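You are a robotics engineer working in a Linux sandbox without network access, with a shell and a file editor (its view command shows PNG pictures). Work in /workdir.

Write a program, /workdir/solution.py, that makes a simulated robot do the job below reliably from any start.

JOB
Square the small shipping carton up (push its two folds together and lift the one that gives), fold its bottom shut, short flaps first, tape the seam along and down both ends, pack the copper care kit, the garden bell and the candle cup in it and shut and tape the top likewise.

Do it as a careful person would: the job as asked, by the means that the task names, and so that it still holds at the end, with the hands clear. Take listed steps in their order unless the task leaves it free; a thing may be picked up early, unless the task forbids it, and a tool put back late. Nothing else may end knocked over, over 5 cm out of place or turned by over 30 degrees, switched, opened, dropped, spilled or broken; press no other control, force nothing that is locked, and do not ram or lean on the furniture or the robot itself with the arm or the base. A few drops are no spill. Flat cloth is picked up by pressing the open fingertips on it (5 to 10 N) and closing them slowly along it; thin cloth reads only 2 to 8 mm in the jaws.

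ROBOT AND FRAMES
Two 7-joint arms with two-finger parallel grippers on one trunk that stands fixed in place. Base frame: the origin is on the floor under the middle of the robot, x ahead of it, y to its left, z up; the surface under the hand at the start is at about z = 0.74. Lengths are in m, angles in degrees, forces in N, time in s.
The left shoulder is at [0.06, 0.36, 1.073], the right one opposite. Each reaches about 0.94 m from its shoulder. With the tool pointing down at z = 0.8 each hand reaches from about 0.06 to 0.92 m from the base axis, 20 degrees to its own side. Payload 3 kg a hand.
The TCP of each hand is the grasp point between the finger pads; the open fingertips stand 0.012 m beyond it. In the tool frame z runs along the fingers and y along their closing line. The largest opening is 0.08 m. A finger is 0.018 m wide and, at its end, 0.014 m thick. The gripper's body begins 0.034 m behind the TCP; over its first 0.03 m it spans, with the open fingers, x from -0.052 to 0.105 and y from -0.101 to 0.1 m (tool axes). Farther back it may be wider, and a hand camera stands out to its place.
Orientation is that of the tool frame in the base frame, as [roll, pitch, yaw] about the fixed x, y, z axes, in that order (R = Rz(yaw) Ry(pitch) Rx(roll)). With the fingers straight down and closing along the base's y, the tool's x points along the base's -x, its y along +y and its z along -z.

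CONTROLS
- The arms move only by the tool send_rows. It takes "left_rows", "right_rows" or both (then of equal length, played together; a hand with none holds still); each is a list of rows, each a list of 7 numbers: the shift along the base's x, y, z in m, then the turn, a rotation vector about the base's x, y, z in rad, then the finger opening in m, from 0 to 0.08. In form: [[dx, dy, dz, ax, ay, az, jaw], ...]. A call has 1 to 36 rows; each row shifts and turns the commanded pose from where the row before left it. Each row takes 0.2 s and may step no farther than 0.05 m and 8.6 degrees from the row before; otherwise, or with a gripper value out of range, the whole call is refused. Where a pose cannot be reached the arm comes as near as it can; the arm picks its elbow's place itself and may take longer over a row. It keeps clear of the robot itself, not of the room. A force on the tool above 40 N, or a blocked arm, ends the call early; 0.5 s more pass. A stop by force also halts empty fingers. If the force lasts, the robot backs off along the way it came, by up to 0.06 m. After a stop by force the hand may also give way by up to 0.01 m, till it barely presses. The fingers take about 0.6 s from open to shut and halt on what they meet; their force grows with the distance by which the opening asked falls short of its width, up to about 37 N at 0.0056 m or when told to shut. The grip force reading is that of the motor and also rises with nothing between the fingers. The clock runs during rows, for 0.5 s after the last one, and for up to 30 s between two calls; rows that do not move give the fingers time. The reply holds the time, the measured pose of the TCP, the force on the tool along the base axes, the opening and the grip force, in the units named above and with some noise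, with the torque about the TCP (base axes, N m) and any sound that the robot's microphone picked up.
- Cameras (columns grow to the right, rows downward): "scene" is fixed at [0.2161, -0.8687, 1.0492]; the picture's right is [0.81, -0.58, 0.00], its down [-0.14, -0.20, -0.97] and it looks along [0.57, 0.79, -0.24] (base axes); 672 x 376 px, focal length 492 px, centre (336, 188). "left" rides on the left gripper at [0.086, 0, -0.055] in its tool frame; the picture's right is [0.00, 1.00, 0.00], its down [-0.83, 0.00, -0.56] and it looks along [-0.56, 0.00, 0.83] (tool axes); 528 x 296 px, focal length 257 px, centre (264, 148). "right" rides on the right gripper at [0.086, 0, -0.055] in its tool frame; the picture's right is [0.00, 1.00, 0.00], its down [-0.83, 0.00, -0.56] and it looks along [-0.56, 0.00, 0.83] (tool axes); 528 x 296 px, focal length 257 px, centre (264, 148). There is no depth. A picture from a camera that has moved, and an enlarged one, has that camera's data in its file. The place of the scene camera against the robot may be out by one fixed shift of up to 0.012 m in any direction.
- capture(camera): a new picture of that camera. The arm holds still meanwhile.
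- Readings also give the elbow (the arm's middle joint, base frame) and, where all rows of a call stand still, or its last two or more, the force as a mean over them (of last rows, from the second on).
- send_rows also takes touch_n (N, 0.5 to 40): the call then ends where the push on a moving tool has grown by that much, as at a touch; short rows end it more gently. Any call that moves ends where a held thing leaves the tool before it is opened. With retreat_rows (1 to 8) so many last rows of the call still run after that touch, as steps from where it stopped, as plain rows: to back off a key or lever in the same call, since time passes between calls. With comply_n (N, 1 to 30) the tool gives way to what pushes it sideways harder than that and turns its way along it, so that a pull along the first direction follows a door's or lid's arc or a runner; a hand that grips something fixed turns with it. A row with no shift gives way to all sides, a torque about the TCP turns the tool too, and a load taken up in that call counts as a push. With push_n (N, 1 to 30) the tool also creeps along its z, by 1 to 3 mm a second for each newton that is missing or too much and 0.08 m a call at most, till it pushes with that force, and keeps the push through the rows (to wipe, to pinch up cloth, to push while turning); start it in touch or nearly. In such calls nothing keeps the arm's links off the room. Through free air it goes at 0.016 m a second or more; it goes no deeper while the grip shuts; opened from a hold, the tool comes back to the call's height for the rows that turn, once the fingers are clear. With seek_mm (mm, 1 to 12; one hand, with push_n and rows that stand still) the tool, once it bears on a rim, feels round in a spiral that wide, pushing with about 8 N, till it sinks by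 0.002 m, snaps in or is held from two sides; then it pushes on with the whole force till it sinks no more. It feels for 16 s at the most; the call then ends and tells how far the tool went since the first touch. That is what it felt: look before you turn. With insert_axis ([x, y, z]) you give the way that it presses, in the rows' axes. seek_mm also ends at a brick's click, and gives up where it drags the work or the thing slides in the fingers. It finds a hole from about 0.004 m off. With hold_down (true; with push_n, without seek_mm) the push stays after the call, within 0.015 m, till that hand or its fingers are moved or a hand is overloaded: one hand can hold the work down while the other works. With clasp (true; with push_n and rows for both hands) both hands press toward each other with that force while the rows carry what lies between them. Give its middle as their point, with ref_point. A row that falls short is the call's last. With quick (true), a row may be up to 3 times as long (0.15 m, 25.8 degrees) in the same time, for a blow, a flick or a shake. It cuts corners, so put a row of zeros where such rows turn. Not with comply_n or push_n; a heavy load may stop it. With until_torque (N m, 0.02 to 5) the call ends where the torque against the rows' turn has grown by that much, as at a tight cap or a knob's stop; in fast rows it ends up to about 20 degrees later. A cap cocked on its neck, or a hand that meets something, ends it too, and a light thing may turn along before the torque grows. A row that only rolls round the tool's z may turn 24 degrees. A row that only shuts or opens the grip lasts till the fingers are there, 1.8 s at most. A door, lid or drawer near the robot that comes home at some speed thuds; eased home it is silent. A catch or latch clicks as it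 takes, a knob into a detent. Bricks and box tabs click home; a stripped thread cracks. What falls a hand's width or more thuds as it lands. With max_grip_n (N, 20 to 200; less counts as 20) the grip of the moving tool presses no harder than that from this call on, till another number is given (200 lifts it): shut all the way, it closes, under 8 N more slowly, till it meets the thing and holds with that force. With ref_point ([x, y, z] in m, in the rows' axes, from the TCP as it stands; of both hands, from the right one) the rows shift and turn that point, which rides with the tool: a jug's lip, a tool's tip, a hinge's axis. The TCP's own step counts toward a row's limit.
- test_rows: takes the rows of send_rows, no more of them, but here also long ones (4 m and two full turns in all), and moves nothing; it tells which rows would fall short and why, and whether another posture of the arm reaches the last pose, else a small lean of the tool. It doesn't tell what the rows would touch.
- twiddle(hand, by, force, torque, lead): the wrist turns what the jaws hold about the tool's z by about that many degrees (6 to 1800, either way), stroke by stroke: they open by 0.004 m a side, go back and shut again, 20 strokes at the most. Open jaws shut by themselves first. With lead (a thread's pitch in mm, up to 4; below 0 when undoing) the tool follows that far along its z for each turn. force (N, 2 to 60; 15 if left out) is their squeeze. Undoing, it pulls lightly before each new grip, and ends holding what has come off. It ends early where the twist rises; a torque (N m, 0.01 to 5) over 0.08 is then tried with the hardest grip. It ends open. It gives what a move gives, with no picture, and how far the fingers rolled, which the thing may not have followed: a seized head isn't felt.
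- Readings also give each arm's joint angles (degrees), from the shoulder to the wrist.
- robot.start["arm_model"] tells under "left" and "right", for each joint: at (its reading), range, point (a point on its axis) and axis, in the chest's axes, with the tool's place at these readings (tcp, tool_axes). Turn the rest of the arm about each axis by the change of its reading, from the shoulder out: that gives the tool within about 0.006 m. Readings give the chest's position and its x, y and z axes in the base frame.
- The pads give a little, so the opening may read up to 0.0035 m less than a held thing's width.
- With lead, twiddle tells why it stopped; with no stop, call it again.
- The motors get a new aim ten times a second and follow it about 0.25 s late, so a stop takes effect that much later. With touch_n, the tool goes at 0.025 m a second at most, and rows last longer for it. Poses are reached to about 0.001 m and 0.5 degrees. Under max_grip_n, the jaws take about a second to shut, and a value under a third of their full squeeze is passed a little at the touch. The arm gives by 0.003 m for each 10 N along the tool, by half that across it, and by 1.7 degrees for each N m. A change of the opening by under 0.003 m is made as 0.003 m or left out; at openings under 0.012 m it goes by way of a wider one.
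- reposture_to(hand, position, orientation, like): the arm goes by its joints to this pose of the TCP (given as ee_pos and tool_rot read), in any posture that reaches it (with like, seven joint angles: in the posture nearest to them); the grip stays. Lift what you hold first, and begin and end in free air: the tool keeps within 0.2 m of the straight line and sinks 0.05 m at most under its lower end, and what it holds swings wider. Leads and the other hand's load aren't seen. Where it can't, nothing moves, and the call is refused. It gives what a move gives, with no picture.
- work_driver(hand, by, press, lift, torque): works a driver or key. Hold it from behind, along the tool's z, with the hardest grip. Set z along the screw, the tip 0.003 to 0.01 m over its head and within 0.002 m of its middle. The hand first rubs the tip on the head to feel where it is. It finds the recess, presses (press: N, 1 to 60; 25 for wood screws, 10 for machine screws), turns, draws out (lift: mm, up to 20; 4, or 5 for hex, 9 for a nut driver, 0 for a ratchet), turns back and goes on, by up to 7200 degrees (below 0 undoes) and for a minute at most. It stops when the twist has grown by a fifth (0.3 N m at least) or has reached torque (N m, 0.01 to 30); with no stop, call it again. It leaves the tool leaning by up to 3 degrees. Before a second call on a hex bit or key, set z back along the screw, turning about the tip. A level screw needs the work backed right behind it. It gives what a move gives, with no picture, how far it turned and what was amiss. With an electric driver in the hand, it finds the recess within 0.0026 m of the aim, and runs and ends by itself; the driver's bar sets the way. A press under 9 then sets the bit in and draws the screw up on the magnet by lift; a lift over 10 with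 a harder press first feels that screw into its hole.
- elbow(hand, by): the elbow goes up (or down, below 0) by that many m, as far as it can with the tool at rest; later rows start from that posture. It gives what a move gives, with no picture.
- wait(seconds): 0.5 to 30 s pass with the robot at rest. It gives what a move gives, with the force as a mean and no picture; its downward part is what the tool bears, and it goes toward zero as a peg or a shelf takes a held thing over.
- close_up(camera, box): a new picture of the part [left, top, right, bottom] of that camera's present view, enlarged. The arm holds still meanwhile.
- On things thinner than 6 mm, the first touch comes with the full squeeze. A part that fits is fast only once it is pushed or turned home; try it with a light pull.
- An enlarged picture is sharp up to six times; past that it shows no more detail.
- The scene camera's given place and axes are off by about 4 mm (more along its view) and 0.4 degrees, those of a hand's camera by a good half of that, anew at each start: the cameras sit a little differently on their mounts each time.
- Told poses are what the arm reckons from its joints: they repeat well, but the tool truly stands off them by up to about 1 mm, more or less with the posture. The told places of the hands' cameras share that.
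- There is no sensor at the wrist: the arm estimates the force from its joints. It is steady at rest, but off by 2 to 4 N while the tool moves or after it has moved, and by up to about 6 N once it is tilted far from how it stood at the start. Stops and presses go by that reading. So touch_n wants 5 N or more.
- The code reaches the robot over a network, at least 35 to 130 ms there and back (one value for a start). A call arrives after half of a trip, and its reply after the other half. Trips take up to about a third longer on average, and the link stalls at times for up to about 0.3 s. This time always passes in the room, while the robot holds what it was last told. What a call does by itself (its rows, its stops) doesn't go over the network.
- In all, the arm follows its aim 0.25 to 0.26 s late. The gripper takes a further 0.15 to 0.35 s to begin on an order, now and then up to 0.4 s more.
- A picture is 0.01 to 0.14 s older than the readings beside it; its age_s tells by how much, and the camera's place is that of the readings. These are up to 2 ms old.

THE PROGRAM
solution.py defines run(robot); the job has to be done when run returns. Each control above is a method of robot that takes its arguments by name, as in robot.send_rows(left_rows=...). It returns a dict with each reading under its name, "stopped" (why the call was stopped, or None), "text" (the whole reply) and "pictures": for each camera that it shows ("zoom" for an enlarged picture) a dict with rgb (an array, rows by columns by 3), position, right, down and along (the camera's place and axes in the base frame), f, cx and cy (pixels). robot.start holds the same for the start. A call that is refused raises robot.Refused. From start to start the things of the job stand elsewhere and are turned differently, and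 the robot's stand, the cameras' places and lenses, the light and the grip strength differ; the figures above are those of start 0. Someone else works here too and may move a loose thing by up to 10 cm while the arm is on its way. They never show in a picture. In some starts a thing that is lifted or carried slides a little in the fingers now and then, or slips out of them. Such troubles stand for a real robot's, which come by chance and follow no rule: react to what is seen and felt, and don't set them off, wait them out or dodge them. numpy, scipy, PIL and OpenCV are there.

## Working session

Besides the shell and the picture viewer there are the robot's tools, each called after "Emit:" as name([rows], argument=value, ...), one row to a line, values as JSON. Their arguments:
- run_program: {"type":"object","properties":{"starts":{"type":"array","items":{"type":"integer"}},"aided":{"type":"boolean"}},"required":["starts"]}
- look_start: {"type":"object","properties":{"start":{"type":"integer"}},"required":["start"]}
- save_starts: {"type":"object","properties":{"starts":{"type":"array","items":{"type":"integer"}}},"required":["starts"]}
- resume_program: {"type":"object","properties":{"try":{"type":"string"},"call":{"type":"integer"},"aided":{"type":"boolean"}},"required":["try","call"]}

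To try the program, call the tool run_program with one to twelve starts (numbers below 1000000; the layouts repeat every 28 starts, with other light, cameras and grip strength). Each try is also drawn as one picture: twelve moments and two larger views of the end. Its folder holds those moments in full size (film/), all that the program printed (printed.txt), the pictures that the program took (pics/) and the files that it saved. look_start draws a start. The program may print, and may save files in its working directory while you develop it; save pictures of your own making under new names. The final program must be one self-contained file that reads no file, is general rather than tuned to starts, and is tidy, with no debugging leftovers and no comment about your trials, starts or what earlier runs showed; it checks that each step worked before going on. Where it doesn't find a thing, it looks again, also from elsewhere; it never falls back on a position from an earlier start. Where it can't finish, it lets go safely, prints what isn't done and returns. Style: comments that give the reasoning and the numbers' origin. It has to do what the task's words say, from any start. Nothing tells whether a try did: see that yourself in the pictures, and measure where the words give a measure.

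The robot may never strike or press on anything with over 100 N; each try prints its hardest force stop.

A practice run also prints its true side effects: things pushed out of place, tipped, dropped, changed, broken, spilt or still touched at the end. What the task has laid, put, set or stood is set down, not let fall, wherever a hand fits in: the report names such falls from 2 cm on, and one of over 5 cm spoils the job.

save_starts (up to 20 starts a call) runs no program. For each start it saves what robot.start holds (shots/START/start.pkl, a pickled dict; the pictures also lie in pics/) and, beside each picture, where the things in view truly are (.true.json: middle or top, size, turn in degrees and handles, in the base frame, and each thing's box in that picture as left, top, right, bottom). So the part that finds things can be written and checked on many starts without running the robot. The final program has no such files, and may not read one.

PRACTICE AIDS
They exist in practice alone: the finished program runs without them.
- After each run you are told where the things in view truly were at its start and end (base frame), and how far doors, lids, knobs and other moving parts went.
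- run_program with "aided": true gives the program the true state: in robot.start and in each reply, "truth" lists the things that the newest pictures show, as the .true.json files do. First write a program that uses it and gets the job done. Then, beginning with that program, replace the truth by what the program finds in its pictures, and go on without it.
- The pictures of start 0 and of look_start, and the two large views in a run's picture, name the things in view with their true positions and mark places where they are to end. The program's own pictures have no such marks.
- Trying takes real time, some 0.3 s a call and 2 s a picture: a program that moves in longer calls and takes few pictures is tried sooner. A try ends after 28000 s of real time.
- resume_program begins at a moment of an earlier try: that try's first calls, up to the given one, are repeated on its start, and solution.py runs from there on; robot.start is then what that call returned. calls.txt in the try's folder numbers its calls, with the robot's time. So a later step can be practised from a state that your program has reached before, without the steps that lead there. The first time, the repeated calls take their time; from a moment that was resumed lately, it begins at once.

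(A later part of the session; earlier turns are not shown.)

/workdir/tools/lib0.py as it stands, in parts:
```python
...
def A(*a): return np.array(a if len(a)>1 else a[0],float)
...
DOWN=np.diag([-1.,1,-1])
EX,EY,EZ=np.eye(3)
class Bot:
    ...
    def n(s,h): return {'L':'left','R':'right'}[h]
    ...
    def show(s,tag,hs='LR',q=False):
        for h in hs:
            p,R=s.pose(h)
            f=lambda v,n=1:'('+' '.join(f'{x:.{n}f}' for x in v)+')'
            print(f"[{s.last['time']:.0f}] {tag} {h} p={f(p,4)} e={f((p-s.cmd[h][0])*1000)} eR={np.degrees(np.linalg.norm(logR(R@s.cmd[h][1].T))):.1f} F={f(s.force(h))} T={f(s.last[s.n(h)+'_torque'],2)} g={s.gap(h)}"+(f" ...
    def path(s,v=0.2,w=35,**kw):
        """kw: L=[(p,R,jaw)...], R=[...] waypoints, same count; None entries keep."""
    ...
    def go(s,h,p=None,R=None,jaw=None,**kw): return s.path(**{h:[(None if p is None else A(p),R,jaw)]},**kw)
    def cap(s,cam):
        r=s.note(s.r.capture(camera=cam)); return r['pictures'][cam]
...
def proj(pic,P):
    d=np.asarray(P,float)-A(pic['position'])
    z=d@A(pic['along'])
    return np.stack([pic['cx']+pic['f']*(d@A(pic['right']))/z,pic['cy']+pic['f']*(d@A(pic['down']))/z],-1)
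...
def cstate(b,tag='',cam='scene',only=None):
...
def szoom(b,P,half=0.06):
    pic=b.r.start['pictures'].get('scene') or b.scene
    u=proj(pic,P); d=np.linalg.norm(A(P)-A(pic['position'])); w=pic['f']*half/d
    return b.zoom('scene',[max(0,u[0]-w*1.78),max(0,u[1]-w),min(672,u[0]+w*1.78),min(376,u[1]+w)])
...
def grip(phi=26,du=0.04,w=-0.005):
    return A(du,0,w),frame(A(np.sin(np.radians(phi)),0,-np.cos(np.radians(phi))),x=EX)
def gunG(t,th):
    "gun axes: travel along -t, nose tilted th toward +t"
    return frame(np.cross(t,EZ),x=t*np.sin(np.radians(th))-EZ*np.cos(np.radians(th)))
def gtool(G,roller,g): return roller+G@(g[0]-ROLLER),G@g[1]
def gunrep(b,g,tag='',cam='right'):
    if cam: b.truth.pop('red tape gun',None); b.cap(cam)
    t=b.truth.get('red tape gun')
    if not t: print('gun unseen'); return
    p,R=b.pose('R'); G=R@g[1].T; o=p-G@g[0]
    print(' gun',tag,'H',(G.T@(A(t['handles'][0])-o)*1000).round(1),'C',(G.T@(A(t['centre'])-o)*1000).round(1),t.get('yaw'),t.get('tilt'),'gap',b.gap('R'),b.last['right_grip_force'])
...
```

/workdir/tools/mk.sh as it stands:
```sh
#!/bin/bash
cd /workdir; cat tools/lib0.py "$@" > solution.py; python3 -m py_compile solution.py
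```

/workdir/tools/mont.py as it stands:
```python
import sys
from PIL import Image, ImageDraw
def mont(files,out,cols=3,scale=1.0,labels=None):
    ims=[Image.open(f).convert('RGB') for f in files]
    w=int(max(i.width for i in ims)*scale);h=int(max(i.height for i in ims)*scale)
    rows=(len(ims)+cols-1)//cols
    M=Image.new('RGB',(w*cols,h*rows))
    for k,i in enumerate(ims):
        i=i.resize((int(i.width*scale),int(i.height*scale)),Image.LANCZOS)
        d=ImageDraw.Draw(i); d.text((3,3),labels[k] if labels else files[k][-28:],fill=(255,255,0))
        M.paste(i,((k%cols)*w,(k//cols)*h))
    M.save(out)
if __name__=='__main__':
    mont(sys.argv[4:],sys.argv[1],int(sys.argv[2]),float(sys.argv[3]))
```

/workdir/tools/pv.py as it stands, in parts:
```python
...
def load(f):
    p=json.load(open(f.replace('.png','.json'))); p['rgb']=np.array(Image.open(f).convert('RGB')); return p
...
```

View /workdir/v/a.png

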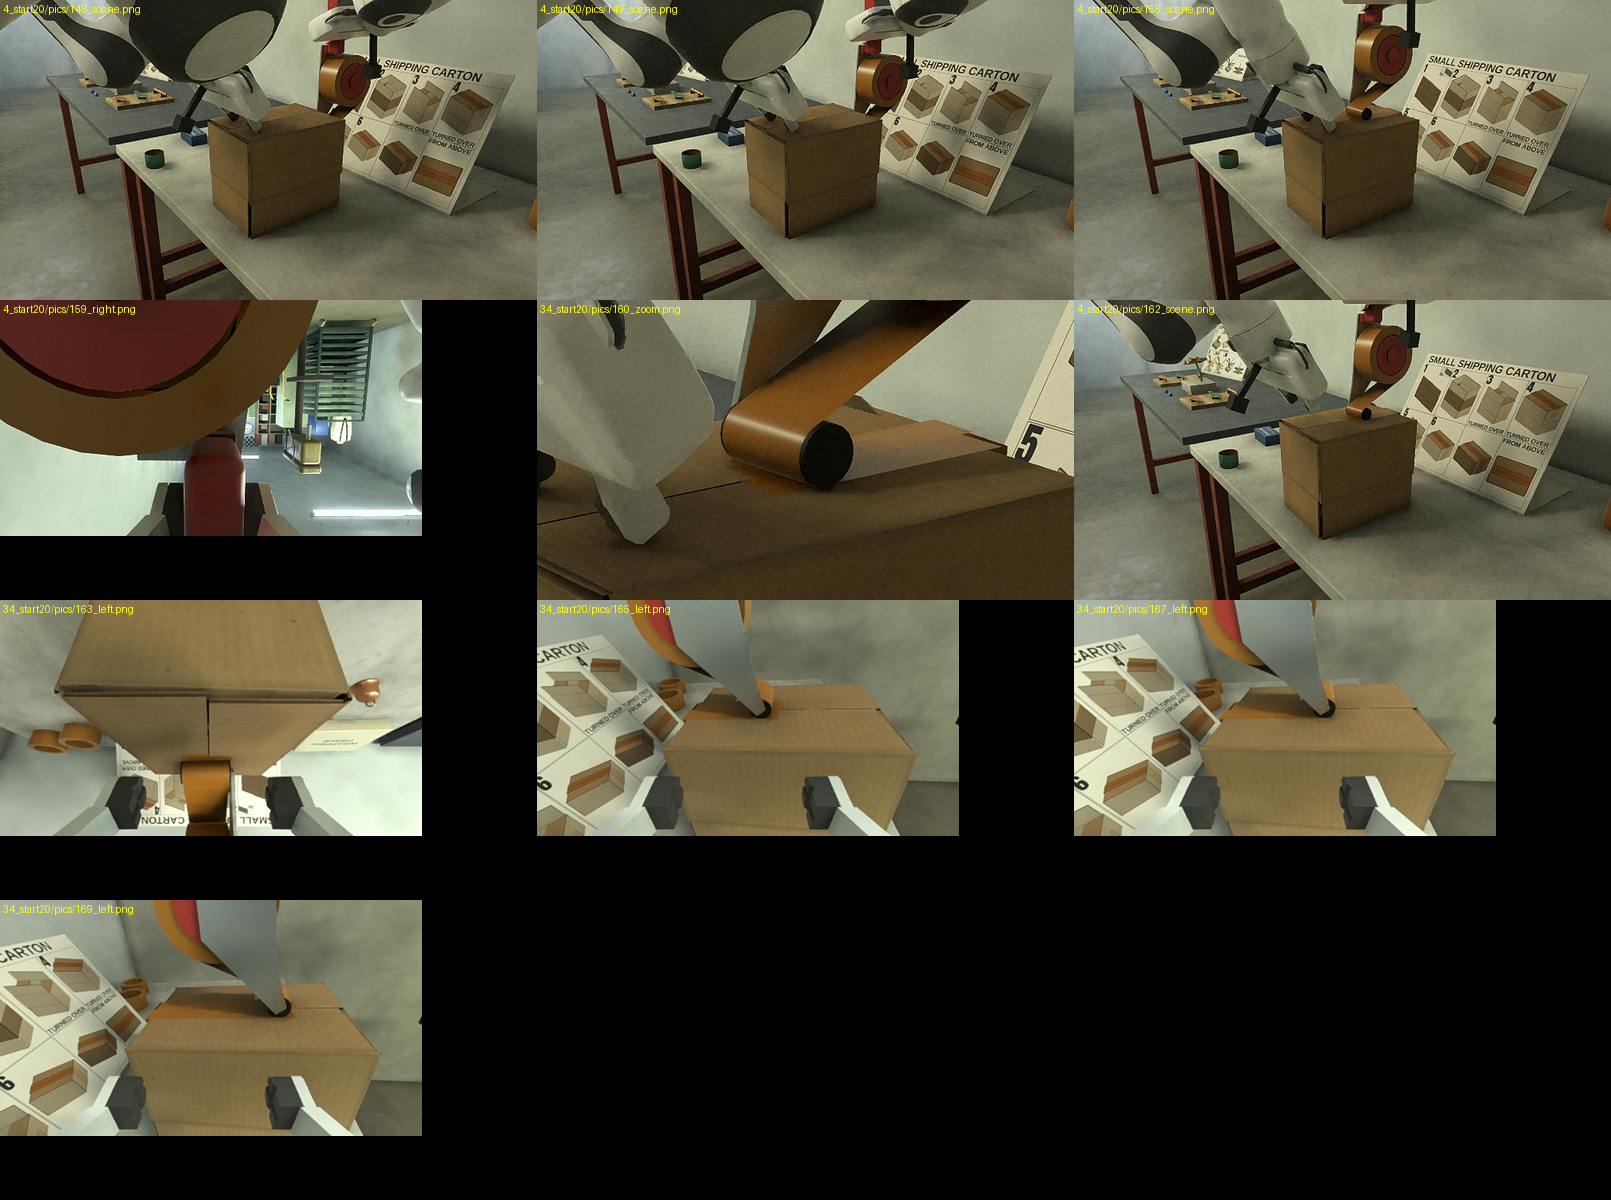

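```bash
cd /workdir; cat > ex/e22.py <<'E'
def run(robot):
    b=Bot(robot); b.jaw['R']=0; b.cap('scene'); b.scene=b.last['pictures']['scene']
    C=A(0.675,-0.1215,0.871); s=EX; l=EY
    g=grip()
    zt=C[2]+0.0555+0.0036
    def gp(x,z,th=0): return gtool(gunG(s,th),A(C[0],C[1],zt+z)+s*x,g)
    b.path(R=[gp(-0.04,0.007),gp(-0.06,0.007,25),gp(-0.075,0.006,50)],v=0.03,w=20); b.show('tilt','R',True); gunrep(b,g,'tilt')
    b.go('L',A(0.7,-0.05,1.05),DOWN,0.08); b.go('L',A(0.71,C[1],zt+0.04)); b.go('L',A(0.71,C[1],zt+0.012-0.005),v=0.03); b.show('L','L',True); b.cap('left')
    for x,z,th in ((-0.10,0.005,62),(-0.114,0.003,65),(-0.119,-0.008,65),(-0.119,-0.03,65),(-0.119,-0.06,65)):
        b.path(R=[gp(x,z,th)],v=0.03); b.show((x,z),'R',True)
    cstate(b,'down',only='g bottom'); gunrep(b,g,'down'); szoom(b,A(0.56,-0.12,0.89),0.06)
    for th in (55,48,42,36):
        b.path(R=[gp(-0.119,-0.06,th)],w=10); b.show(th,'R',True); szoom(b,A(0.56,-0.12,0.89),0.06)
    for x in (-0.135,-0.15,-0.18):
        b.path(R=[gp(x,-0.06,36)],v=0.03); b.show(x,'R',True); szoom(b,A(0.56,-0.12,0.89),0.08)
E
tools/mk.sh ex/e22.py
```

```text
(no output)
```

Emit:
resume_program(try="034_start20", call=137, aided=true)

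```text
start 20: the program crashed; ended at 203 s after 1 calls; force stops 0; side effects: ship gun is still touched; picture: runs/035_start20/film.png
truly, at the start (base frame, m): small shipping carton middle [0.69, -0.075, 0.742], turned -90.0 degrees; copper care kit middle [0.715, 0.345, 0.756], turned 86.0 degrees; small shipping carton inside top [0.64, -0.075, 0.818], turned -90.0 degrees; garden bell middle [0.826, 0.197, 0.765], turned -48.0 degrees; candle cup middle [0.55, 0.226, 0.759], turned -122.0 degrees; small shipping carton back bottom flap middle [0.596, -0.225, 0.751], turned to 0.0 degrees (shut 90.0, open 0.0); small shipping carton right bottom flap middle [0.6, -0.26, 0.744], turned to -0.0 degrees (shut 90.0, open 0.0); small shipping carton front bottom flap middle [0.596, -0.075, 0.742], turned to 0.0 degrees (shut 90.0, open 0.0); small shipping carton back wall middle [0.69, -0.225, 0.751], turned to 178.0 degrees (shut 90.0, open 0.0); small shipping carton left bottom flap middle [0.6, -0.04, 0.748], turned to 0.0 degrees (shut 90.0, open 0.0); small shipping carton right wall middle [0.69, -0.26, 0.744], turned to 2.0 degrees (shut 90.0, open 0.0); small shipping carton left wall middle [0.69, -0.04, 0.748], turned to 2.0 degrees (shut 90.0, open 0.0); small shipping carton back top flap middle [0.784, -0.225, 0.751], turned to 0.0 degrees (shut 90.0, open 0.0); small shipping carton right top flap middle [0.78, -0.26, 0.744], turned to -0.0 degrees (shut 90.0, open 0.0); small shipping carton front top flap middle [0.784, -0.075, 0.742], turned to 0.0 degrees (shut 90.0, open 0.0); small shipping carton left top flap middle [0.78, -0.04, 0.748], turned to 0.0 degrees (shut 90.0, open 0.0)
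truly, at the end (base frame, m): small shipping carton middle [0.679, -0.044, 0.871], turned 180.0 degrees; copper care kit middle [0.715, 0.345, 0.756], turned 86.0 degrees; small shipping carton inside top [0.679, -0.121, 0.921], turned 180.0 degrees; candle cup middle [0.55, 0.226, 0.759], turned -122.0 degrees; red tape gun middle [0.69, -0.12, 1.081], turned -111.0 degrees; small shipping carton front bottom flap middle [0.679, -0.082, 0.927], turned to 90.4 degrees (shut 90.0, open 0.0); small shipping carton left bottom flap middle [0.749, -0.12, 0.921], turned to 93.3 degrees (shut 90.0, open 0.0); small shipping carton right bottom flap middle [0.601, -0.122, 0.918], turned to 97.1 degrees (shut 90.0, open 0.0); small shipping carton back bottom flap middle [0.672, -0.16, 0.927], turned to 90.4 degrees (shut 90.0, open 0.0); small shipping carton front top flap middle [0.679, -0.045, 0.778], turned to 0.9 degrees (shut 90.0, open 0.0); small shipping carton left wall middle [0.787, -0.122, 0.871], turned to 87.4 degrees (shut 90.0, open 0.0); small shipping carton right wall middle [0.563, -0.121, 0.871], turned to 87.4 degrees (shut 90.0, open 0.0); small shipping carton back wall middle [0.672, -0.198, 0.871], turned to 92.6 degrees (shut 90.0, open 0.0); small shipping carton right top flap middle [0.564, -0.121, 0.782], turned to 0.0 degrees (shut 90.0, open 0.0); small shipping carton back top flap middle [0.672, -0.198, 0.778], turned to 0.5 degrees (shut 90.0, open 0.0); carton leaflet middle [1.029, -0.15, 0.873], turned -90.0 degrees
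truly, parts that move: small shipping carton back bottom flap turns from 90 (shut) to 0 (open) degrees: 0 at the start, 0 to 90.5 on the way, 90.4 at the end; small shipping carton right bottom flap turns from 90 (shut) to 0 (open) degrees: -0 at the start, -0 to 97.1 on the way, 97.1 at the end; small shipping carton front bottom flap turns from 90 (shut) to 0 (open) degrees: 0 at the start, 0 to 90.4 on the way, 90.4 at the end; small shipping carton back wall turns from 90 (shut) to 0 (open) degrees: 178 at the start, 92.6 to 178 on the way, 92.6 at the end; small shipping carton left bottom flap turns from 90 (shut) to 0 (open) degrees: 0 at the start, 0 to 93.3 on the way, 93.3 at the end; small shipping carton right wall turns from 90 (shut) to 0 (open) degrees: 2 at the start, 2 to 87.4 on the way, 87.4 at the end; small shipping carton left wall turns from 90 (shut) to 0 (open) degrees: 2 at the start, 2 to 87.4 on the way, 87.4 at the end; small shipping carton back top flap turns from 90 (shut) to 0 (open) degrees: 0 at the start, 0 to 1.8 on the way, 0.5 at the end
Traceback (most recent call last):
  File "solution.py", line 164, in run
    b=Bot(robot); b.jaw['R']=0; b.cap('scene'); b.scene=b.last['pictures']['scene']
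                                                        ~~~~~~~~~~~~~~~~~~^^^^^^^^^
KeyError: 'scene'
```

```bash
cd /workdir; head -12 runs/035*/printed.txt; tail -2 runs/035*/calls.txt | cut -c1-100; python3 tools/mont.py v/a.png 3 0.7 $(ls runs/035*/pics/*zoom.png runs/035*/pics/*left.png | tail -9)
```

```text
Traceback (most recent call last):
  File "solution.py", line 164, in run
    b=Bot(robot); b.jaw['R']=0; b.cap('scene'); b.scene=b.last['pictures']['scene']
                                                        ~~~~~~~~~~~~~~~~~~^^^^^^^^^
KeyError: 'scene'
137 202.5 s capture
138 202.6 s capturels: cannot access 'runs/035*/pics/*zoom.png': No such file or directory
```

View /workdir/v/a.png

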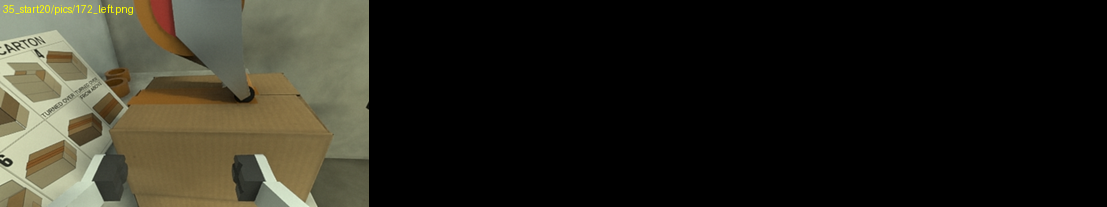

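```bash
cd /workdir; sed -i "s/b.cap('scene'); b.scene=b.last\['pictures'\]\['scene'\]/b.scene=b.cap('scene')/" ex/e22.py; tools/mk.sh ex/e22.py
```

```text
(no output)
```

Emit:
resume_program(try="034_start20", call=137, aided=true)

```text
start 20: the program ran to its end; ended at 239 s after 30 calls; force stops 0; side effects: ship gun is still touched; picture: runs/036_start20/film.png
truly, at the start (base frame, m): small shipping carton middle [0.69, -0.075, 0.742], turned -90.0 degrees; copper care kit middle [0.715, 0.345, 0.756], turned 86.0 degrees; small shipping carton inside top [0.64, -0.075, 0.818], turned -90.0 degrees; garden bell middle [0.826, 0.197, 0.765], turned -48.0 degrees; candle cup middle [0.55, 0.226, 0.759], turned -122.0 degrees; small shipping carton back bottom flap middle [0.596, -0.225, 0.751], turned to 0.0 degrees (shut 90.0, open 0.0); small shipping carton right bottom flap middle [0.6, -0.26, 0.744], turned to -0.0 degrees (shut 90.0, open 0.0); small shipping carton front bottom flap middle [0.596, -0.075, 0.742], turned to 0.0 degrees (shut 90.0, open 0.0); small shipping carton back wall middle [0.69, -0.225, 0.751], turned to 178.0 degrees (shut 90.0, open 0.0); small shipping carton left bottom flap middle [0.6, -0.04, 0.748], turned to 0.0 degrees (shut 90.0, open 0.0); small shipping carton right wall middle [0.69, -0.26, 0.744], turned to 2.0 degrees (shut 90.0, open 0.0); small shipping carton left wall middle [0.69, -0.04, 0.748], turned to 2.0 degrees (shut 90.0, open 0.0); small shipping carton back top flap middle [0.784, -0.225, 0.751], turned to 0.0 degrees (shut 90.0, open 0.0); small shipping carton right top flap middle [0.78, -0.26, 0.744], turned to -0.0 degrees (shut 90.0, open 0.0); small shipping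 carton front top flap middle [0.784, -0.075, 0.742], turned to 0.0 degrees (shut 90.0, open 0.0); small shipping carton left top flap middle [0.78, -0.04, 0.748], turned to 0.0 degrees (shut 90.0, open 0.0)
truly, at the end (base frame, m): small shipping carton middle [0.686, -0.045, 0.871], turned -179.0 degrees; copper care kit middle [0.715, 0.345, 0.756], turned 86.0 degrees; small shipping carton inside top [0.686, -0.122, 0.921], turned -179.0 degrees; garden bell middle [0.826, 0.197, 0.765], turned -48.0 degrees; candle cup middle [0.55, 0.226, 0.759], turned -122.0 degrees; small shipping carton front bottom flap middle [0.686, -0.083, 0.927], turned to 90.4 degrees (shut 90.0, open 0.0); small shipping carton back bottom flap middle [0.68, -0.161, 0.927], turned to 90.4 degrees (shut 90.0, open 0.0); red tape gun middle [0.45, -0.13, 1.017], turned -20.0 degrees; small shipping carton right bottom flap middle [0.609, -0.124, 0.919], turned to 97.0 degrees (shut 90.0, open 0.0); small shipping carton back wall middle [0.681, -0.199, 0.871], turned to 92.6 degrees (shut 90.0, open 0.0); small shipping carton right wall middle [0.571, -0.123, 0.871], turned to 87.4 degrees (shut 90.0, open 0.0); small shipping carton front top flap middle [0.686, -0.046, 0.778], turned to 0.6 degrees (shut 90.0, open 0.0); small shipping carton back top flap middle [0.681, -0.198, 0.778], turned to 0.8 degrees (shut 90.0, open 0.0); small shipping carton right top flap middle [0.571, -0.123, 0.782], turned to 0.0 degrees (shut 90.0, open 0.0); carton leaflet middle [1.029, -0.15, 0.873], turned -90.0 degrees
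truly, parts that move: small shipping carton back bottom flap turns from 90 (shut) to 0 (open) degrees: 0 at the start, 0 to 90.4 on the way, 90.4 at the end; small shipping carton right bottom flap turns from 90 (shut) to 0 (open) degrees: -0 at the start, -0 to 97.1 on the way, 97 at the end; small shipping carton front bottom flap turns from 90 (shut) to 0 (open) degrees: 0 at the start, 0 to 90.4 on the way, 90.4 at the end; small shipping carton back wall turns from 90 (shut) to 0 (open) degrees: 178 at the start, 92.6 to 178 on the way, 92.6 at the end; small shipping carton left bottom flap turns from 90 (shut) to 0 (open) degrees: 0 at the start, 0 to 93.3 on the way, 93.3 at the end; small shipping carton right wall turns from 90 (shut) to 0 (open) degrees: 2 at the start, 2 to 87.4 on the way, 87.4 at the end; small shipping carton left wall turns from 90 (shut) to 0 (open) degrees: 2 at the start, 2 to 87.4 on the way, 87.4 at the end; small shipping carton back top flap turns from 90 (shut) to 0 (open) degrees: 0 at the start, 0 to 0.8 on the way, 0.8 at the end
and 0.0 degrees)
[219] L L p=(0.7068 -0.1153 0.9528) e=(0.0 0.0 0.0) eR=0.0 F=(0.0 2.9 1.4) T=(-0.17 -0.04 -0.14) g=0.0797 q=(36 68 -0 28 0 84 36)
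[222] (-0.1, 0.005) R p=(0.4155 -0.1166 1.0553) e=(-0.9 -0.1 -0.8) eR=1.2 F=(3.0 3.5 1.6) T=(-0.07 -0.44 -0.26) g=0.022 q=(-79 86 104 171 36 -27 -174)
[223] (-0.114, 0.003) R p=(0.3951 -0.1167 1.0450) e=(-1.2 -0.2 -0.6) eR=1.2 F=(0.5 1.0 3.5) T=(-0.23 -0.56 -0.45) g=0.022 q=(-78 93 102 174 39 -34 -184)
   NOTE right hand out of reach, approached as far as the arm can: row 2 (row 2: joint 4, 6 at its end (1 is at the shoulder); short by 0.005 m and 0.0 degrees)
[224] (-0.119, -0.008) R p=(0.3964 -0.1172 1.0400) e=(0.0 0.0 0.0) eR=0.0 F=(2.9 1.8 -2.9) T=(0.11 0.31 -0.29) g=0.022 q=(-78 94 102 174 41 -32 -185)
   NOTE right hand out of reach, approached as far as the arm can: row 3 (row 3: joint 4, 6 at its end (1 is at the shoulder); short by 0.007 m and 1.0 degrees)
[226] (-0.119, -0.03) R p=(0.3958 -0.1175 1.0294) e=(0.0 0.0 0.0) eR=0.0 F=(2.1 1.8 -2.0) T=(0.02 0.34 -0.20) g=0.022 q=(-79 95 99 174 39 -32 -186)
   NOTE right hand out of reach, approached as far as the arm can: row 4 (row 4: joint 2, 4, 6 at its end (1 is at the shoulder); short by 0.007 m and 1.0 degrees)
[228] (-0.119, -0.06) R p=(0.3954 -0.1181 1.0131) e=(0.0 0.0 0.0) eR=0.0 F=(3.4 2.4 -3.1) T=(-0.06 0.35 0.01) g=0.022 q=(-79 97 95 174 38 -33 -190)
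  <down> c=[0.685, -0.045, 0.871] yaw=-179.0 tilt=90 
 gun down H [ -0.1   0.1 -10.6] C [91.9 17.3  8.7] -13.0 85 gap 0.022 25.3
[230] 55 R p=(0.4139 -0.1164 1.0091) e=(0.5 0.1 -0.4) eR=0.5 F=(2.0 1.4 -4.9) T=(0.16 0.29 -0.41) g=0.022 q=(-78 87 96 171 35 -27 -173)
[231] 48 R p=(0.4313 -0.1160 1.0258) e=(-0.1 0.5 -0.1) eR=0.4 F=(3.4 1.9 -4.3) T=(-0.06 0.20 -0.04) g=0.022 q=(-79 79 103 167 43 -20 -166)
[233] 42 R p=(0.4490 -0.1162 1.0378) e=(0.6 0.3 -0.2) eR=0.3 F=(0.9 1.2 -3.8) T=(0.14 0.19 -0.29) g=0.022 q=(-80 70 106 162 49 -11 -160)
[234] 36 R p=(0.4664 -0.1161 1.0480) e=(-0.1 0.4 -0.4) eR=0.3 F=(2.1 1.7 -4.1) T=(-0.09 0.25 -0.25) g=0.022 q=(-82 61 108 158 52 -1 -153)
[235] -0.135 R p=(0.4512 -0.1168 1.0483) e=(0.7 -0.3 -0.1) eR=0.4 F=(2.6 1.5 -2.9) T=(0.04 0.40 -0.25) g=0.022 q=(-84 62 110 160 52 -3 -152)
   NOTE heard: snap
[237] -0.15 R p=(0.4359 -0.1165 1.0480) e=(0.4 0.0 -0.4) eR=0.3 F=(4.7 1.6 -3.9) T=(0.11 0.26 0.08) g=0.022 q=(-85 64 112 163 52 -4 -152)
[238] -0.18 R p=(0.4062 -0.1164 1.0487) e=(0.7 0.1 0.3) eR=0.3 F=(3.1 1.7 -3.7) T=(-0.14 0.20 -0.14) g=0.022 q=(-87 67 115 168 53 -8 -150)
```

```bash
cd /workdir; head -12 runs/036*/printed.txt; tail -2 runs/036*/calls.txt | cut -c1-100; python3 tools/mont.py v/a.png 3 0.7 $(ls runs/036*/pics/*zoom.png runs/036*/pics/*left.png | tail -9)
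```

```text
   NOTE heard: rip, rip
[211] tilt R p=(0.4696 -0.1160 1.0859) e=(-0.5 0.5 -1.5) eR=0.6 F=(3.0 1.9 1.1) T=(-0.05 -0.22 -0.11) g=0.0223 q=(-81 68 112 159 52 -10 -165)
 gun tilt H [-0.3 -0.6 -4. ] C [92.5 18.6 -1. ] -2.0 89 gap 0.0223 24.9
   NOTE left hand out of reach, approached as far as the arm can: row 3 (row 3: the arm is stretched; short by 0.02 m and 0.0 degrees)
   NOTE left hand out of reach, approached as far as the arm can: row 7 (row 7: the arm is stretched; short by 0.006 m and 0.0 degrees)
[219] L L p=(0.7068 -0.1153 0.9528) e=(0.0 0.0 0.0) eR=0.0 F=(0.0 2.9 1.4) T=(-0.17 -0.04 -0.14) g=0.0797 q=(36 68 -0 28 0 84 36)
[222] (-0.1, 0.005) R p=(0.4155 -0.1166 1.0553) e=(-0.9 -0.1 -0.8) eR=1.2 F=(3.0 3.5 1.6) T=(-0.07 -0.44 -0.26) g=0.022 q=(-79 86 104 171 36 -27 -174)
[223] (-0.114, 0.003) R p=(0.3951 -0.1167 1.0450) e=(-1.2 -0.2 -0.6) eR=1.2 F=(0.5 1.0 3.5) T=(-0.23 -0.56 -0.45) g=0.022 q=(-78 93 102 174 39 -34 -184)
   NOTE right hand out of reach, approached as far as the arm can: row 2 (row 2: joint 4, 6 at its end (1 is at the shoulder); short by 0.005 m and 0.0 degrees)
[224] (-0.119, -0.008) R p=(0.3964 -0.1172 1.0400) e=(0.0 0.0 0.0) eR=0.0 F=(2.9 1.8 -2.9) T=(0.11 0.31 -0.29) g=0.022 q=(-78 94 102 174 41 -32 -185)
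   NOTE right hand out of reach, approached as far as the arm can: row 3 (row 3: joint 4, 6 at its end (1 is at the shoulder); short by 0.007 m and 1.0 degrees)
[226] (-0.119, -0.03) R p=(0.3958 -0.1175 1.0294) e=(0.0 0.0 0.0) eR=0.0 F=(2.1 1.8 -2.0) T=(0.02 0.34 -0.20) g=0.022 q=(-79 95 99 174 39 -32 -186)
166 238.3 s send_rows
167 238.5 s close_up
```

View /workdir/v/a.png

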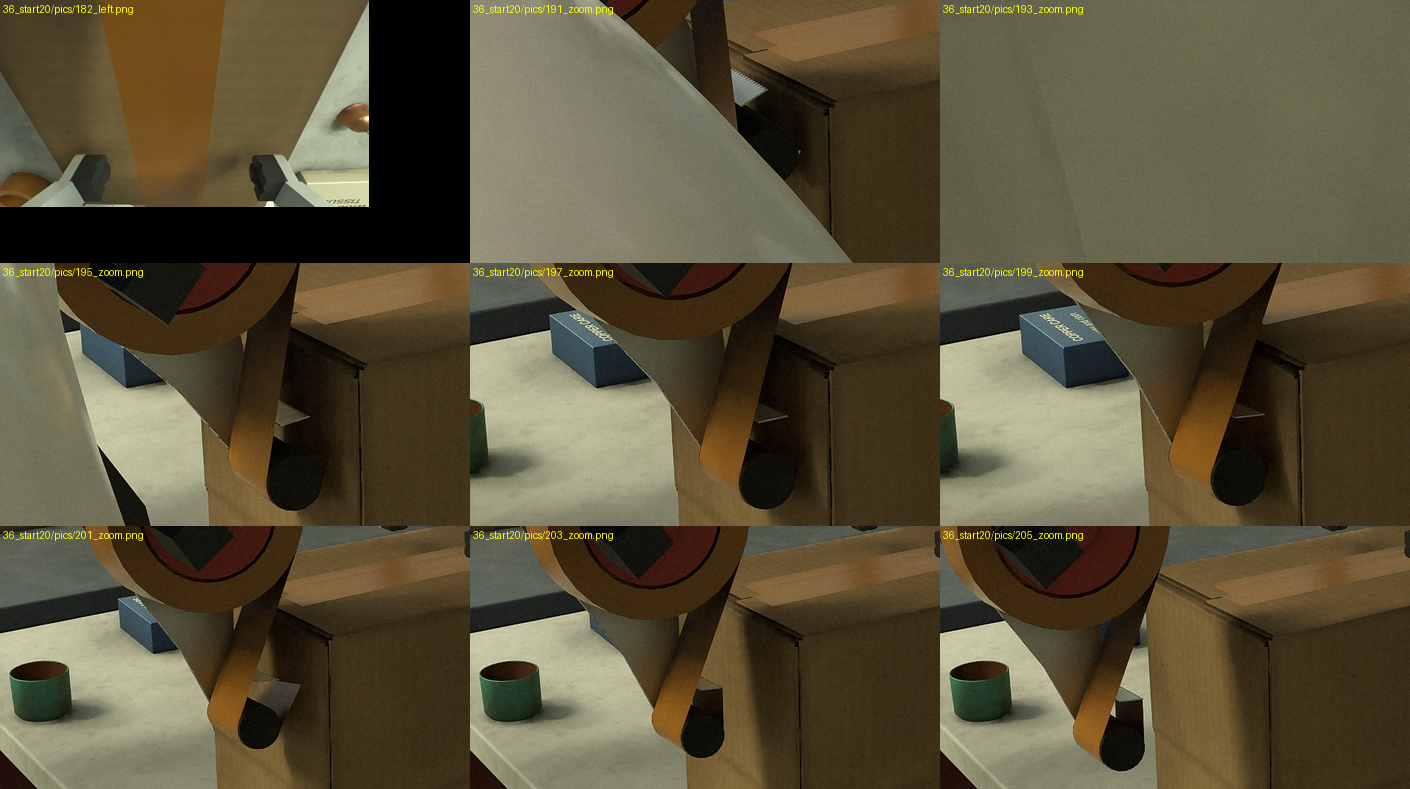

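View /workdir/runs/036_start20/film.png

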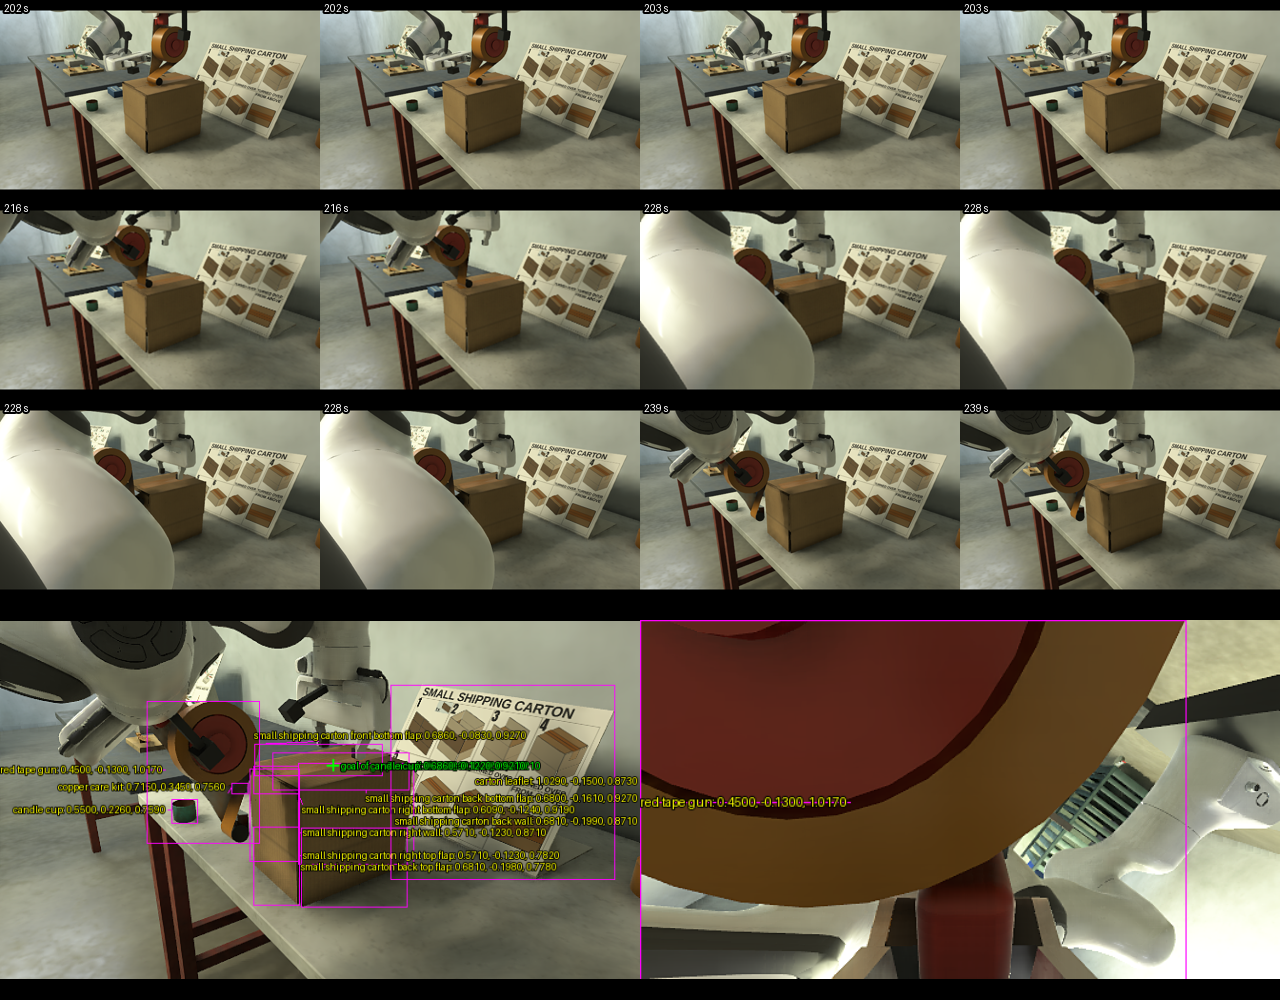

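```bash
cd /workdir; python3 - <<'E'
import pickle,numpy as np
st=pickle.load(open('shots/0/start.pkl','rb'))
np.set_printoptions(precision=4,suppress=True)
for h in ('left','right'):
    m=st['arm_model'][h]
    for k,v in m.items(): print(h,k,np.array(v).tolist())
print([k for k in st])
E
python3 tools/mont.py v/b.png 5 0.55 $(for i in $(seq 0 27); do echo shots/$i/pics/000_scene.png; done)
```

```text
left at [31.84, -1.78, 4.22, 126.48, 0.17, 55.34, 36.07]
left range [[-164.0, 164.0], [-99.0, 99.0], [-164.0, 164.0], [6.0, 174.0], [-164.0, 164.0], [-33.0, 179.0], [-209.0, 119.0]]
left point [[0.06, 0.36, 0.0], [0.06, 0.36, 0.0], [0.0517, 0.3652, 0.3158], [0.1183, 0.3166, 0.3184], [0.4117, 0.1034, 0.1676], [0.4117, 0.1034, 0.1676], [0.4828, 0.0518, 0.0606]]
left axis [[0.0, 0.0, -1.0], [0.5276, 0.8495, 0.0], [0.0264, -0.0164, -0.9995], [0.5887, 0.8084, 0.0023], [-0.6654, 0.4829, 0.5693], [0.5873, 0.8094, -0.0002], [0.0007, -0.0003, 1.0]]
left slides [False, False, False, False, False, False, False]
left tcp [0.4828, 0.0518, -0.0394]
left tool_axes [[-1.0, -0.0017, 0.0007], [-0.0017, 1.0, 0.0003], [-0.0007, 0.0003, -1.0]]
right at [0.21, -5.04, 0.8, 138.03, 0.04, 47.11, 1.01]
right range [[-164.0, 164.0], [-99.0, 99.0], [-164.0, 164.0], [6.0, 174.0], [-164.0, 164.0], [-33.0, 179.0], [-209.0, 119.0]]
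right point [[0.06, -0.36, 0.0], [0.06, -0.36, 0.0], [0.0323, -0.3601, 0.3148], [0.1144, -0.3587, 0.322], [0.4515, -0.353, 0.1205], [0.4515, -0.353, 0.1205], [0.5393, -0.3516, 0.0133]]
right axis [[0.0, 0.0, 1.0], [-0.0037, 1.0, 0.0], [-0.0878, -0.0003, 0.9961], [-0.0175, 0.9998, -0.0012], [0.7313, 0.012, -0.682], [-0.0171, 0.9999, -0.0008], [-0.0018, -0.0008, -1.0]]
right slides [False, False, False, False, False, False, False]
right tcp [0.5391, -0.3517, -0.0867]
right tool_axes [[-1.0, 0.0006, 0.0018], [0.0006, 1.0, -0.0008], [-0.0018, -0.0008, -1.0]]
['stopped', 'text', 'time', 'left_ee_pos', 'left_tool_rot', 'left_ft_force', 'left_torque', 'left_finger_gap', 'left_grip_force', 'left_joint angles', 'left_elbow', 'right_ee_pos', 'right_tool_rot', 'right_ft_force', 'right_torque', 'right_finger_gap', 'right_grip_force', 'right_joint angles', 'right_elbow', 'chest position', 'chest axes', 'pictures', 'arm_model']
```

View /workdir/v/b.png

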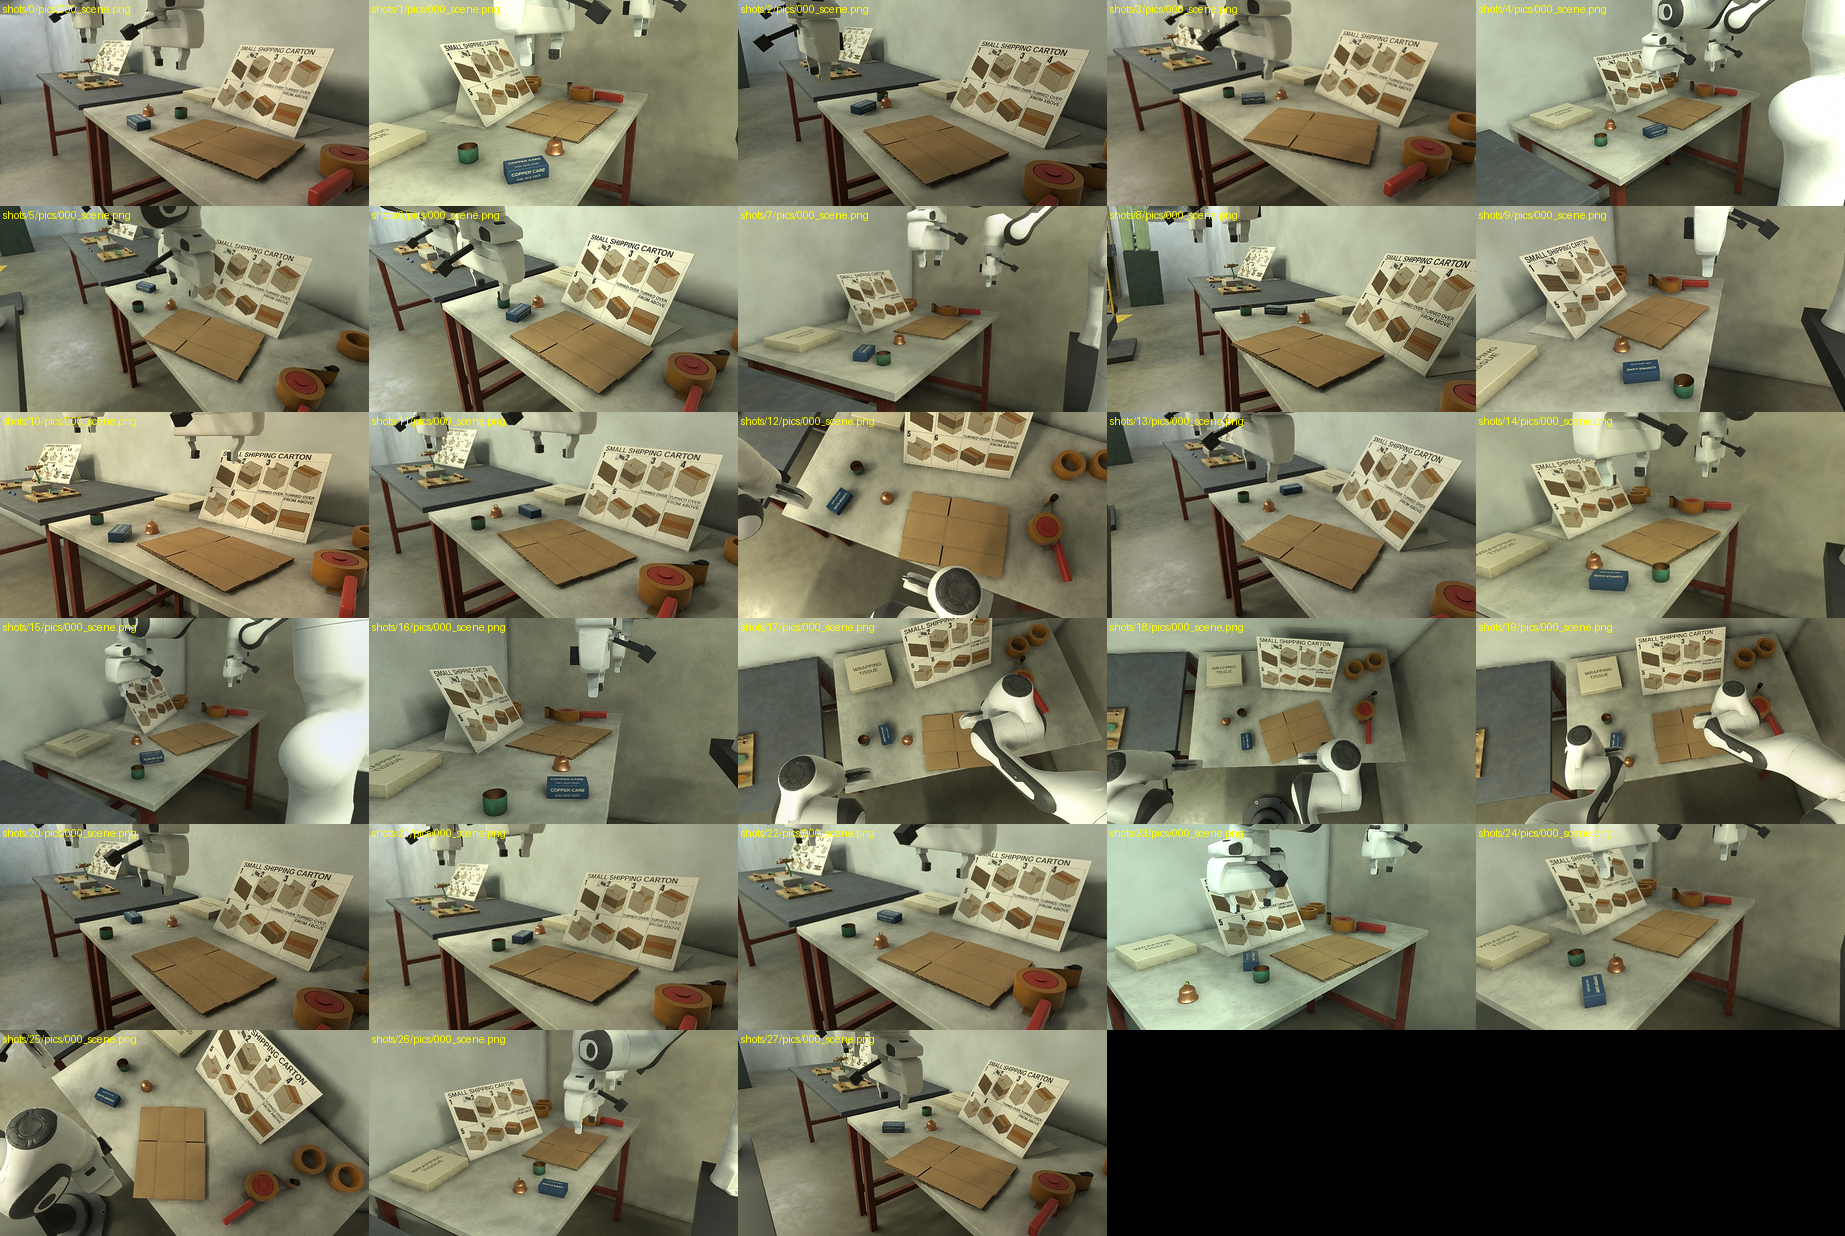

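```bash
cd /workdir; cat > tools/lay.py <<'E'
import json,glob,numpy as np
def lay(i):
    T={}
    for f in glob.glob(f'/workdir/shots/{i}/pics/000_*.true.json'):
        d=json.load(open(f)); d=d if isinstance(d,list) else d.get('things',d)
        for t in d: T[t['name'].replace('small shipping carton','c').strip()]=t
    return T
if __name__=='__main__':
  names=set()
  for i in range(28):
    T=lay(i); names|=set(T)
    f=lambda k:('%5.2f %5.2f %4d'%(*T[k]['centre'][:2],T[k]['yaw'])) if k in T else ' '*16
    print('%2d'%i,'|'.join(f(k) for k in ('c','copper care kit','garden bell','candle cup','red tape gun','carton leaflet')))
  print([n for n in names if not n.startswith('c ')])
  for i in (12,17,18,19,25,4,7):
    T=lay(i); print(i,[(k,t['centre'],t.get('size'),t.get('yaw')) for k,t in T.items() if not k.startswith('c ') and k not in ('c','copper care kit','garden bell','candle cup','red tape gun')])
E
python3 tools/lay.py
```

```text
 0  0.71 -0.27  -80| 0.60 -0.06  -92| 0.69  0.04   49| 0.77 -0.06  167|                |                
 1  0.72 -0.19  -94| 0.64  0.14 -134| 0.64  0.01 -126| 0.81  0.14 -129|                |                
 2  0.74 -0.17  -90| 0.69  0.12   26| 0.78  0.12  -76| 0.81  0.21  146|                |                
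 3  0.72 -0.22  -64| 0.75  0.05  -32| 0.87  0.02  -12| 0.71  0.17  -45|                |                
 4  0.74 -0.12  -90| 0.68  0.08 -103| 0.88  0.15 -125| 0.78  0.28 -101| 0.77 -0.56   10|                
 5  0.70 -0.11  -67| 0.73  0.30  -64| 0.74  0.08    8| 0.61  0.14  120| 0.75 -0.54   19| 1.00 -0.10  -78
 6  0.75 -0.16  -90| 0.72  0.04   18| 0.84  0.06 -103| 0.73  0.15  -70|                |                
 7  0.76 -0.19  -91| 0.80  0.23  109| 0.78  0.04  -12| 0.70  0.25   57|                |                
 8  0.69 -0.15  -74| 0.80  0.21  -37| 0.85  0.04 -115| 0.67  0.24  140|                |                
 9  0.75 -0.16 -107| 0.67  0.11   24| 0.77  0.01  107| 0.55  0.14 -154| 0.72 -0.56   10|                
10  0.70 -0.21  -99| 0.60  0.01   36| 0.70 -0.02   57| 0.63  0.20   98| 0.72 -0.61   10|                
11  0.73 -0.10  -97| 0.81  0.12   89| 0.70  0.18  130| 0.59  0.12  153| 0.70 -0.53   17|                
12  0.70 -0.21  -81| 0.68  0.16  168| 0.75  0.00  -21| 0.82  0.15 -133|                |                
13  0.69 -0.19  -65| 0.89  0.17  173| 0.72  0.05  139| 0.67  0.18  -45|                |                
14  0.70 -0.17 -103| 0.68  0.09   22| 0.78  0.03 -163| 0.57  0.00 -108| 0.70 -0.65   17|                
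15  0.72 -0.17 -113| 0.70  0.07 -130| 0.88 -0.04   36| 0.66  0.20  -12|                |                
16  0.73 -0.26 -106| 0.60  0.09 -166| 0.65 -0.05  115| 0.73  0.20 -156| 0.72 -0.66   10|                
17  0.65 -0.18  -97| 0.73  0.09    4| 0.69 -0.01   62| 0.72  0.19 -130|                |                
18  0.68 -0.17  -73| 0.65  0.03 -173| 0.77  0.15    9| 0.81  0.06  147|                |                
19  0.69 -0.07  -90| 0.69  0.22  -10| 0.59  0.17   28| 0.82  0.25  115| 0.72 -0.51   10| 1.03 -0.15  -90
20  0.69 -0.07  -90| 0.71  0.34   86| 0.83  0.20  -48| 0.55  0.23 -122|                |                
21  0.69 -0.04  -77| 0.77  0.20 -148| 0.89  0.26  164| 0.64  0.16  141|                |                
22  0.72 -0.12  -84| 0.81  0.21  -77| 0.65  0.04  -82| 0.61  0.19 -146| 0.70 -0.46   11|                
23  0.69 -0.11  -94| 0.82  0.08  144| 0.76  0.33  106| 0.71  0.13 -168|                |                
24  0.74 -0.12  -90| 0.70  0.26  138| 0.73  0.13  176| 0.86  0.17 -140|                |                
25                 | 0.64  0.10  114| 0.79  0.04  -24| 0.78  0.18   85|                |                
26  0.72 -0.27  -90| 0.60  0.01    9| 0.71  0.05  152| 0.71 -0.08  115| 0.71 -0.68   -7|                
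27  0.67 -0.14  -74| 0.67  0.14  -35| 0.82  0.07   56| 0.90  0.20  -89|                |                
['candle cup', 'c', 'red tape gun', 'copper care kit', 'garden bell', 'carton leaflet']
12 []
17 []
18 []
19 [('carton leaflet', [1.029, -0.15, 0.873], [0.42, 0.193, 0.265], -90.0)]
25 []
4 []
7 []
```

```bash
cd /workdir; cat > tools/ortho.py <<'E'
import sys,pickle,numpy as np,cv2
sys.path.insert(0,'/workdir/tools')
from lib0 import *
from lay import lay
def ortho(pic,z=0.74,x0=0.35,x1=1.3,y0=-0.95,y1=0.7,s=0.004):
    X,Y=np.meshgrid(np.arange(x1,x0,-s),np.arange(y1,y0,-s),indexing='ij')
    P=np.stack([X,Y,X*0+z],-1); u=proj(pic,P).astype(np.float32)
    u[(P-A(pic['position']))@A(pic['along'])<=0]=-9
    return cv2.remap(np.asarray(pic['rgb']),u[...,0]-.5,u[...,1]-.5,cv2.INTER_LINEAR)
if __name__=='__main__':
    T=[]
    for i in map(int,sys.argv[1:]):
        st=pickle.load(open(f'shots/{i}/start.pkl','rb')); im=ortho(st['pictures']['scene']).copy()
        for x in (0.5,0.9): cv2.line(im,(0,int((1.3-x)/.004)),(999,int((1.3-x)/.004)),(0,255,255),1)
        for y in (0.4,0,-0.4): cv2.line(im,(int((.7-y)/.004),0),(int((.7-y)/.004),999),(0,255,255),1)
        cv2.putText(im,str(i),(5,20),0,0.7,(255,255,0),2); T.append(im)
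    while len(T)%4: T.append(T[0]*0)
    Image.fromarray(np.vstack([np.hstack(T[i:i+4]) for i in range(0,len(T),4)])).save('v/b.png')
E
python3 tools/ortho.py $(seq 0 27)
```

```text
(no output)
```

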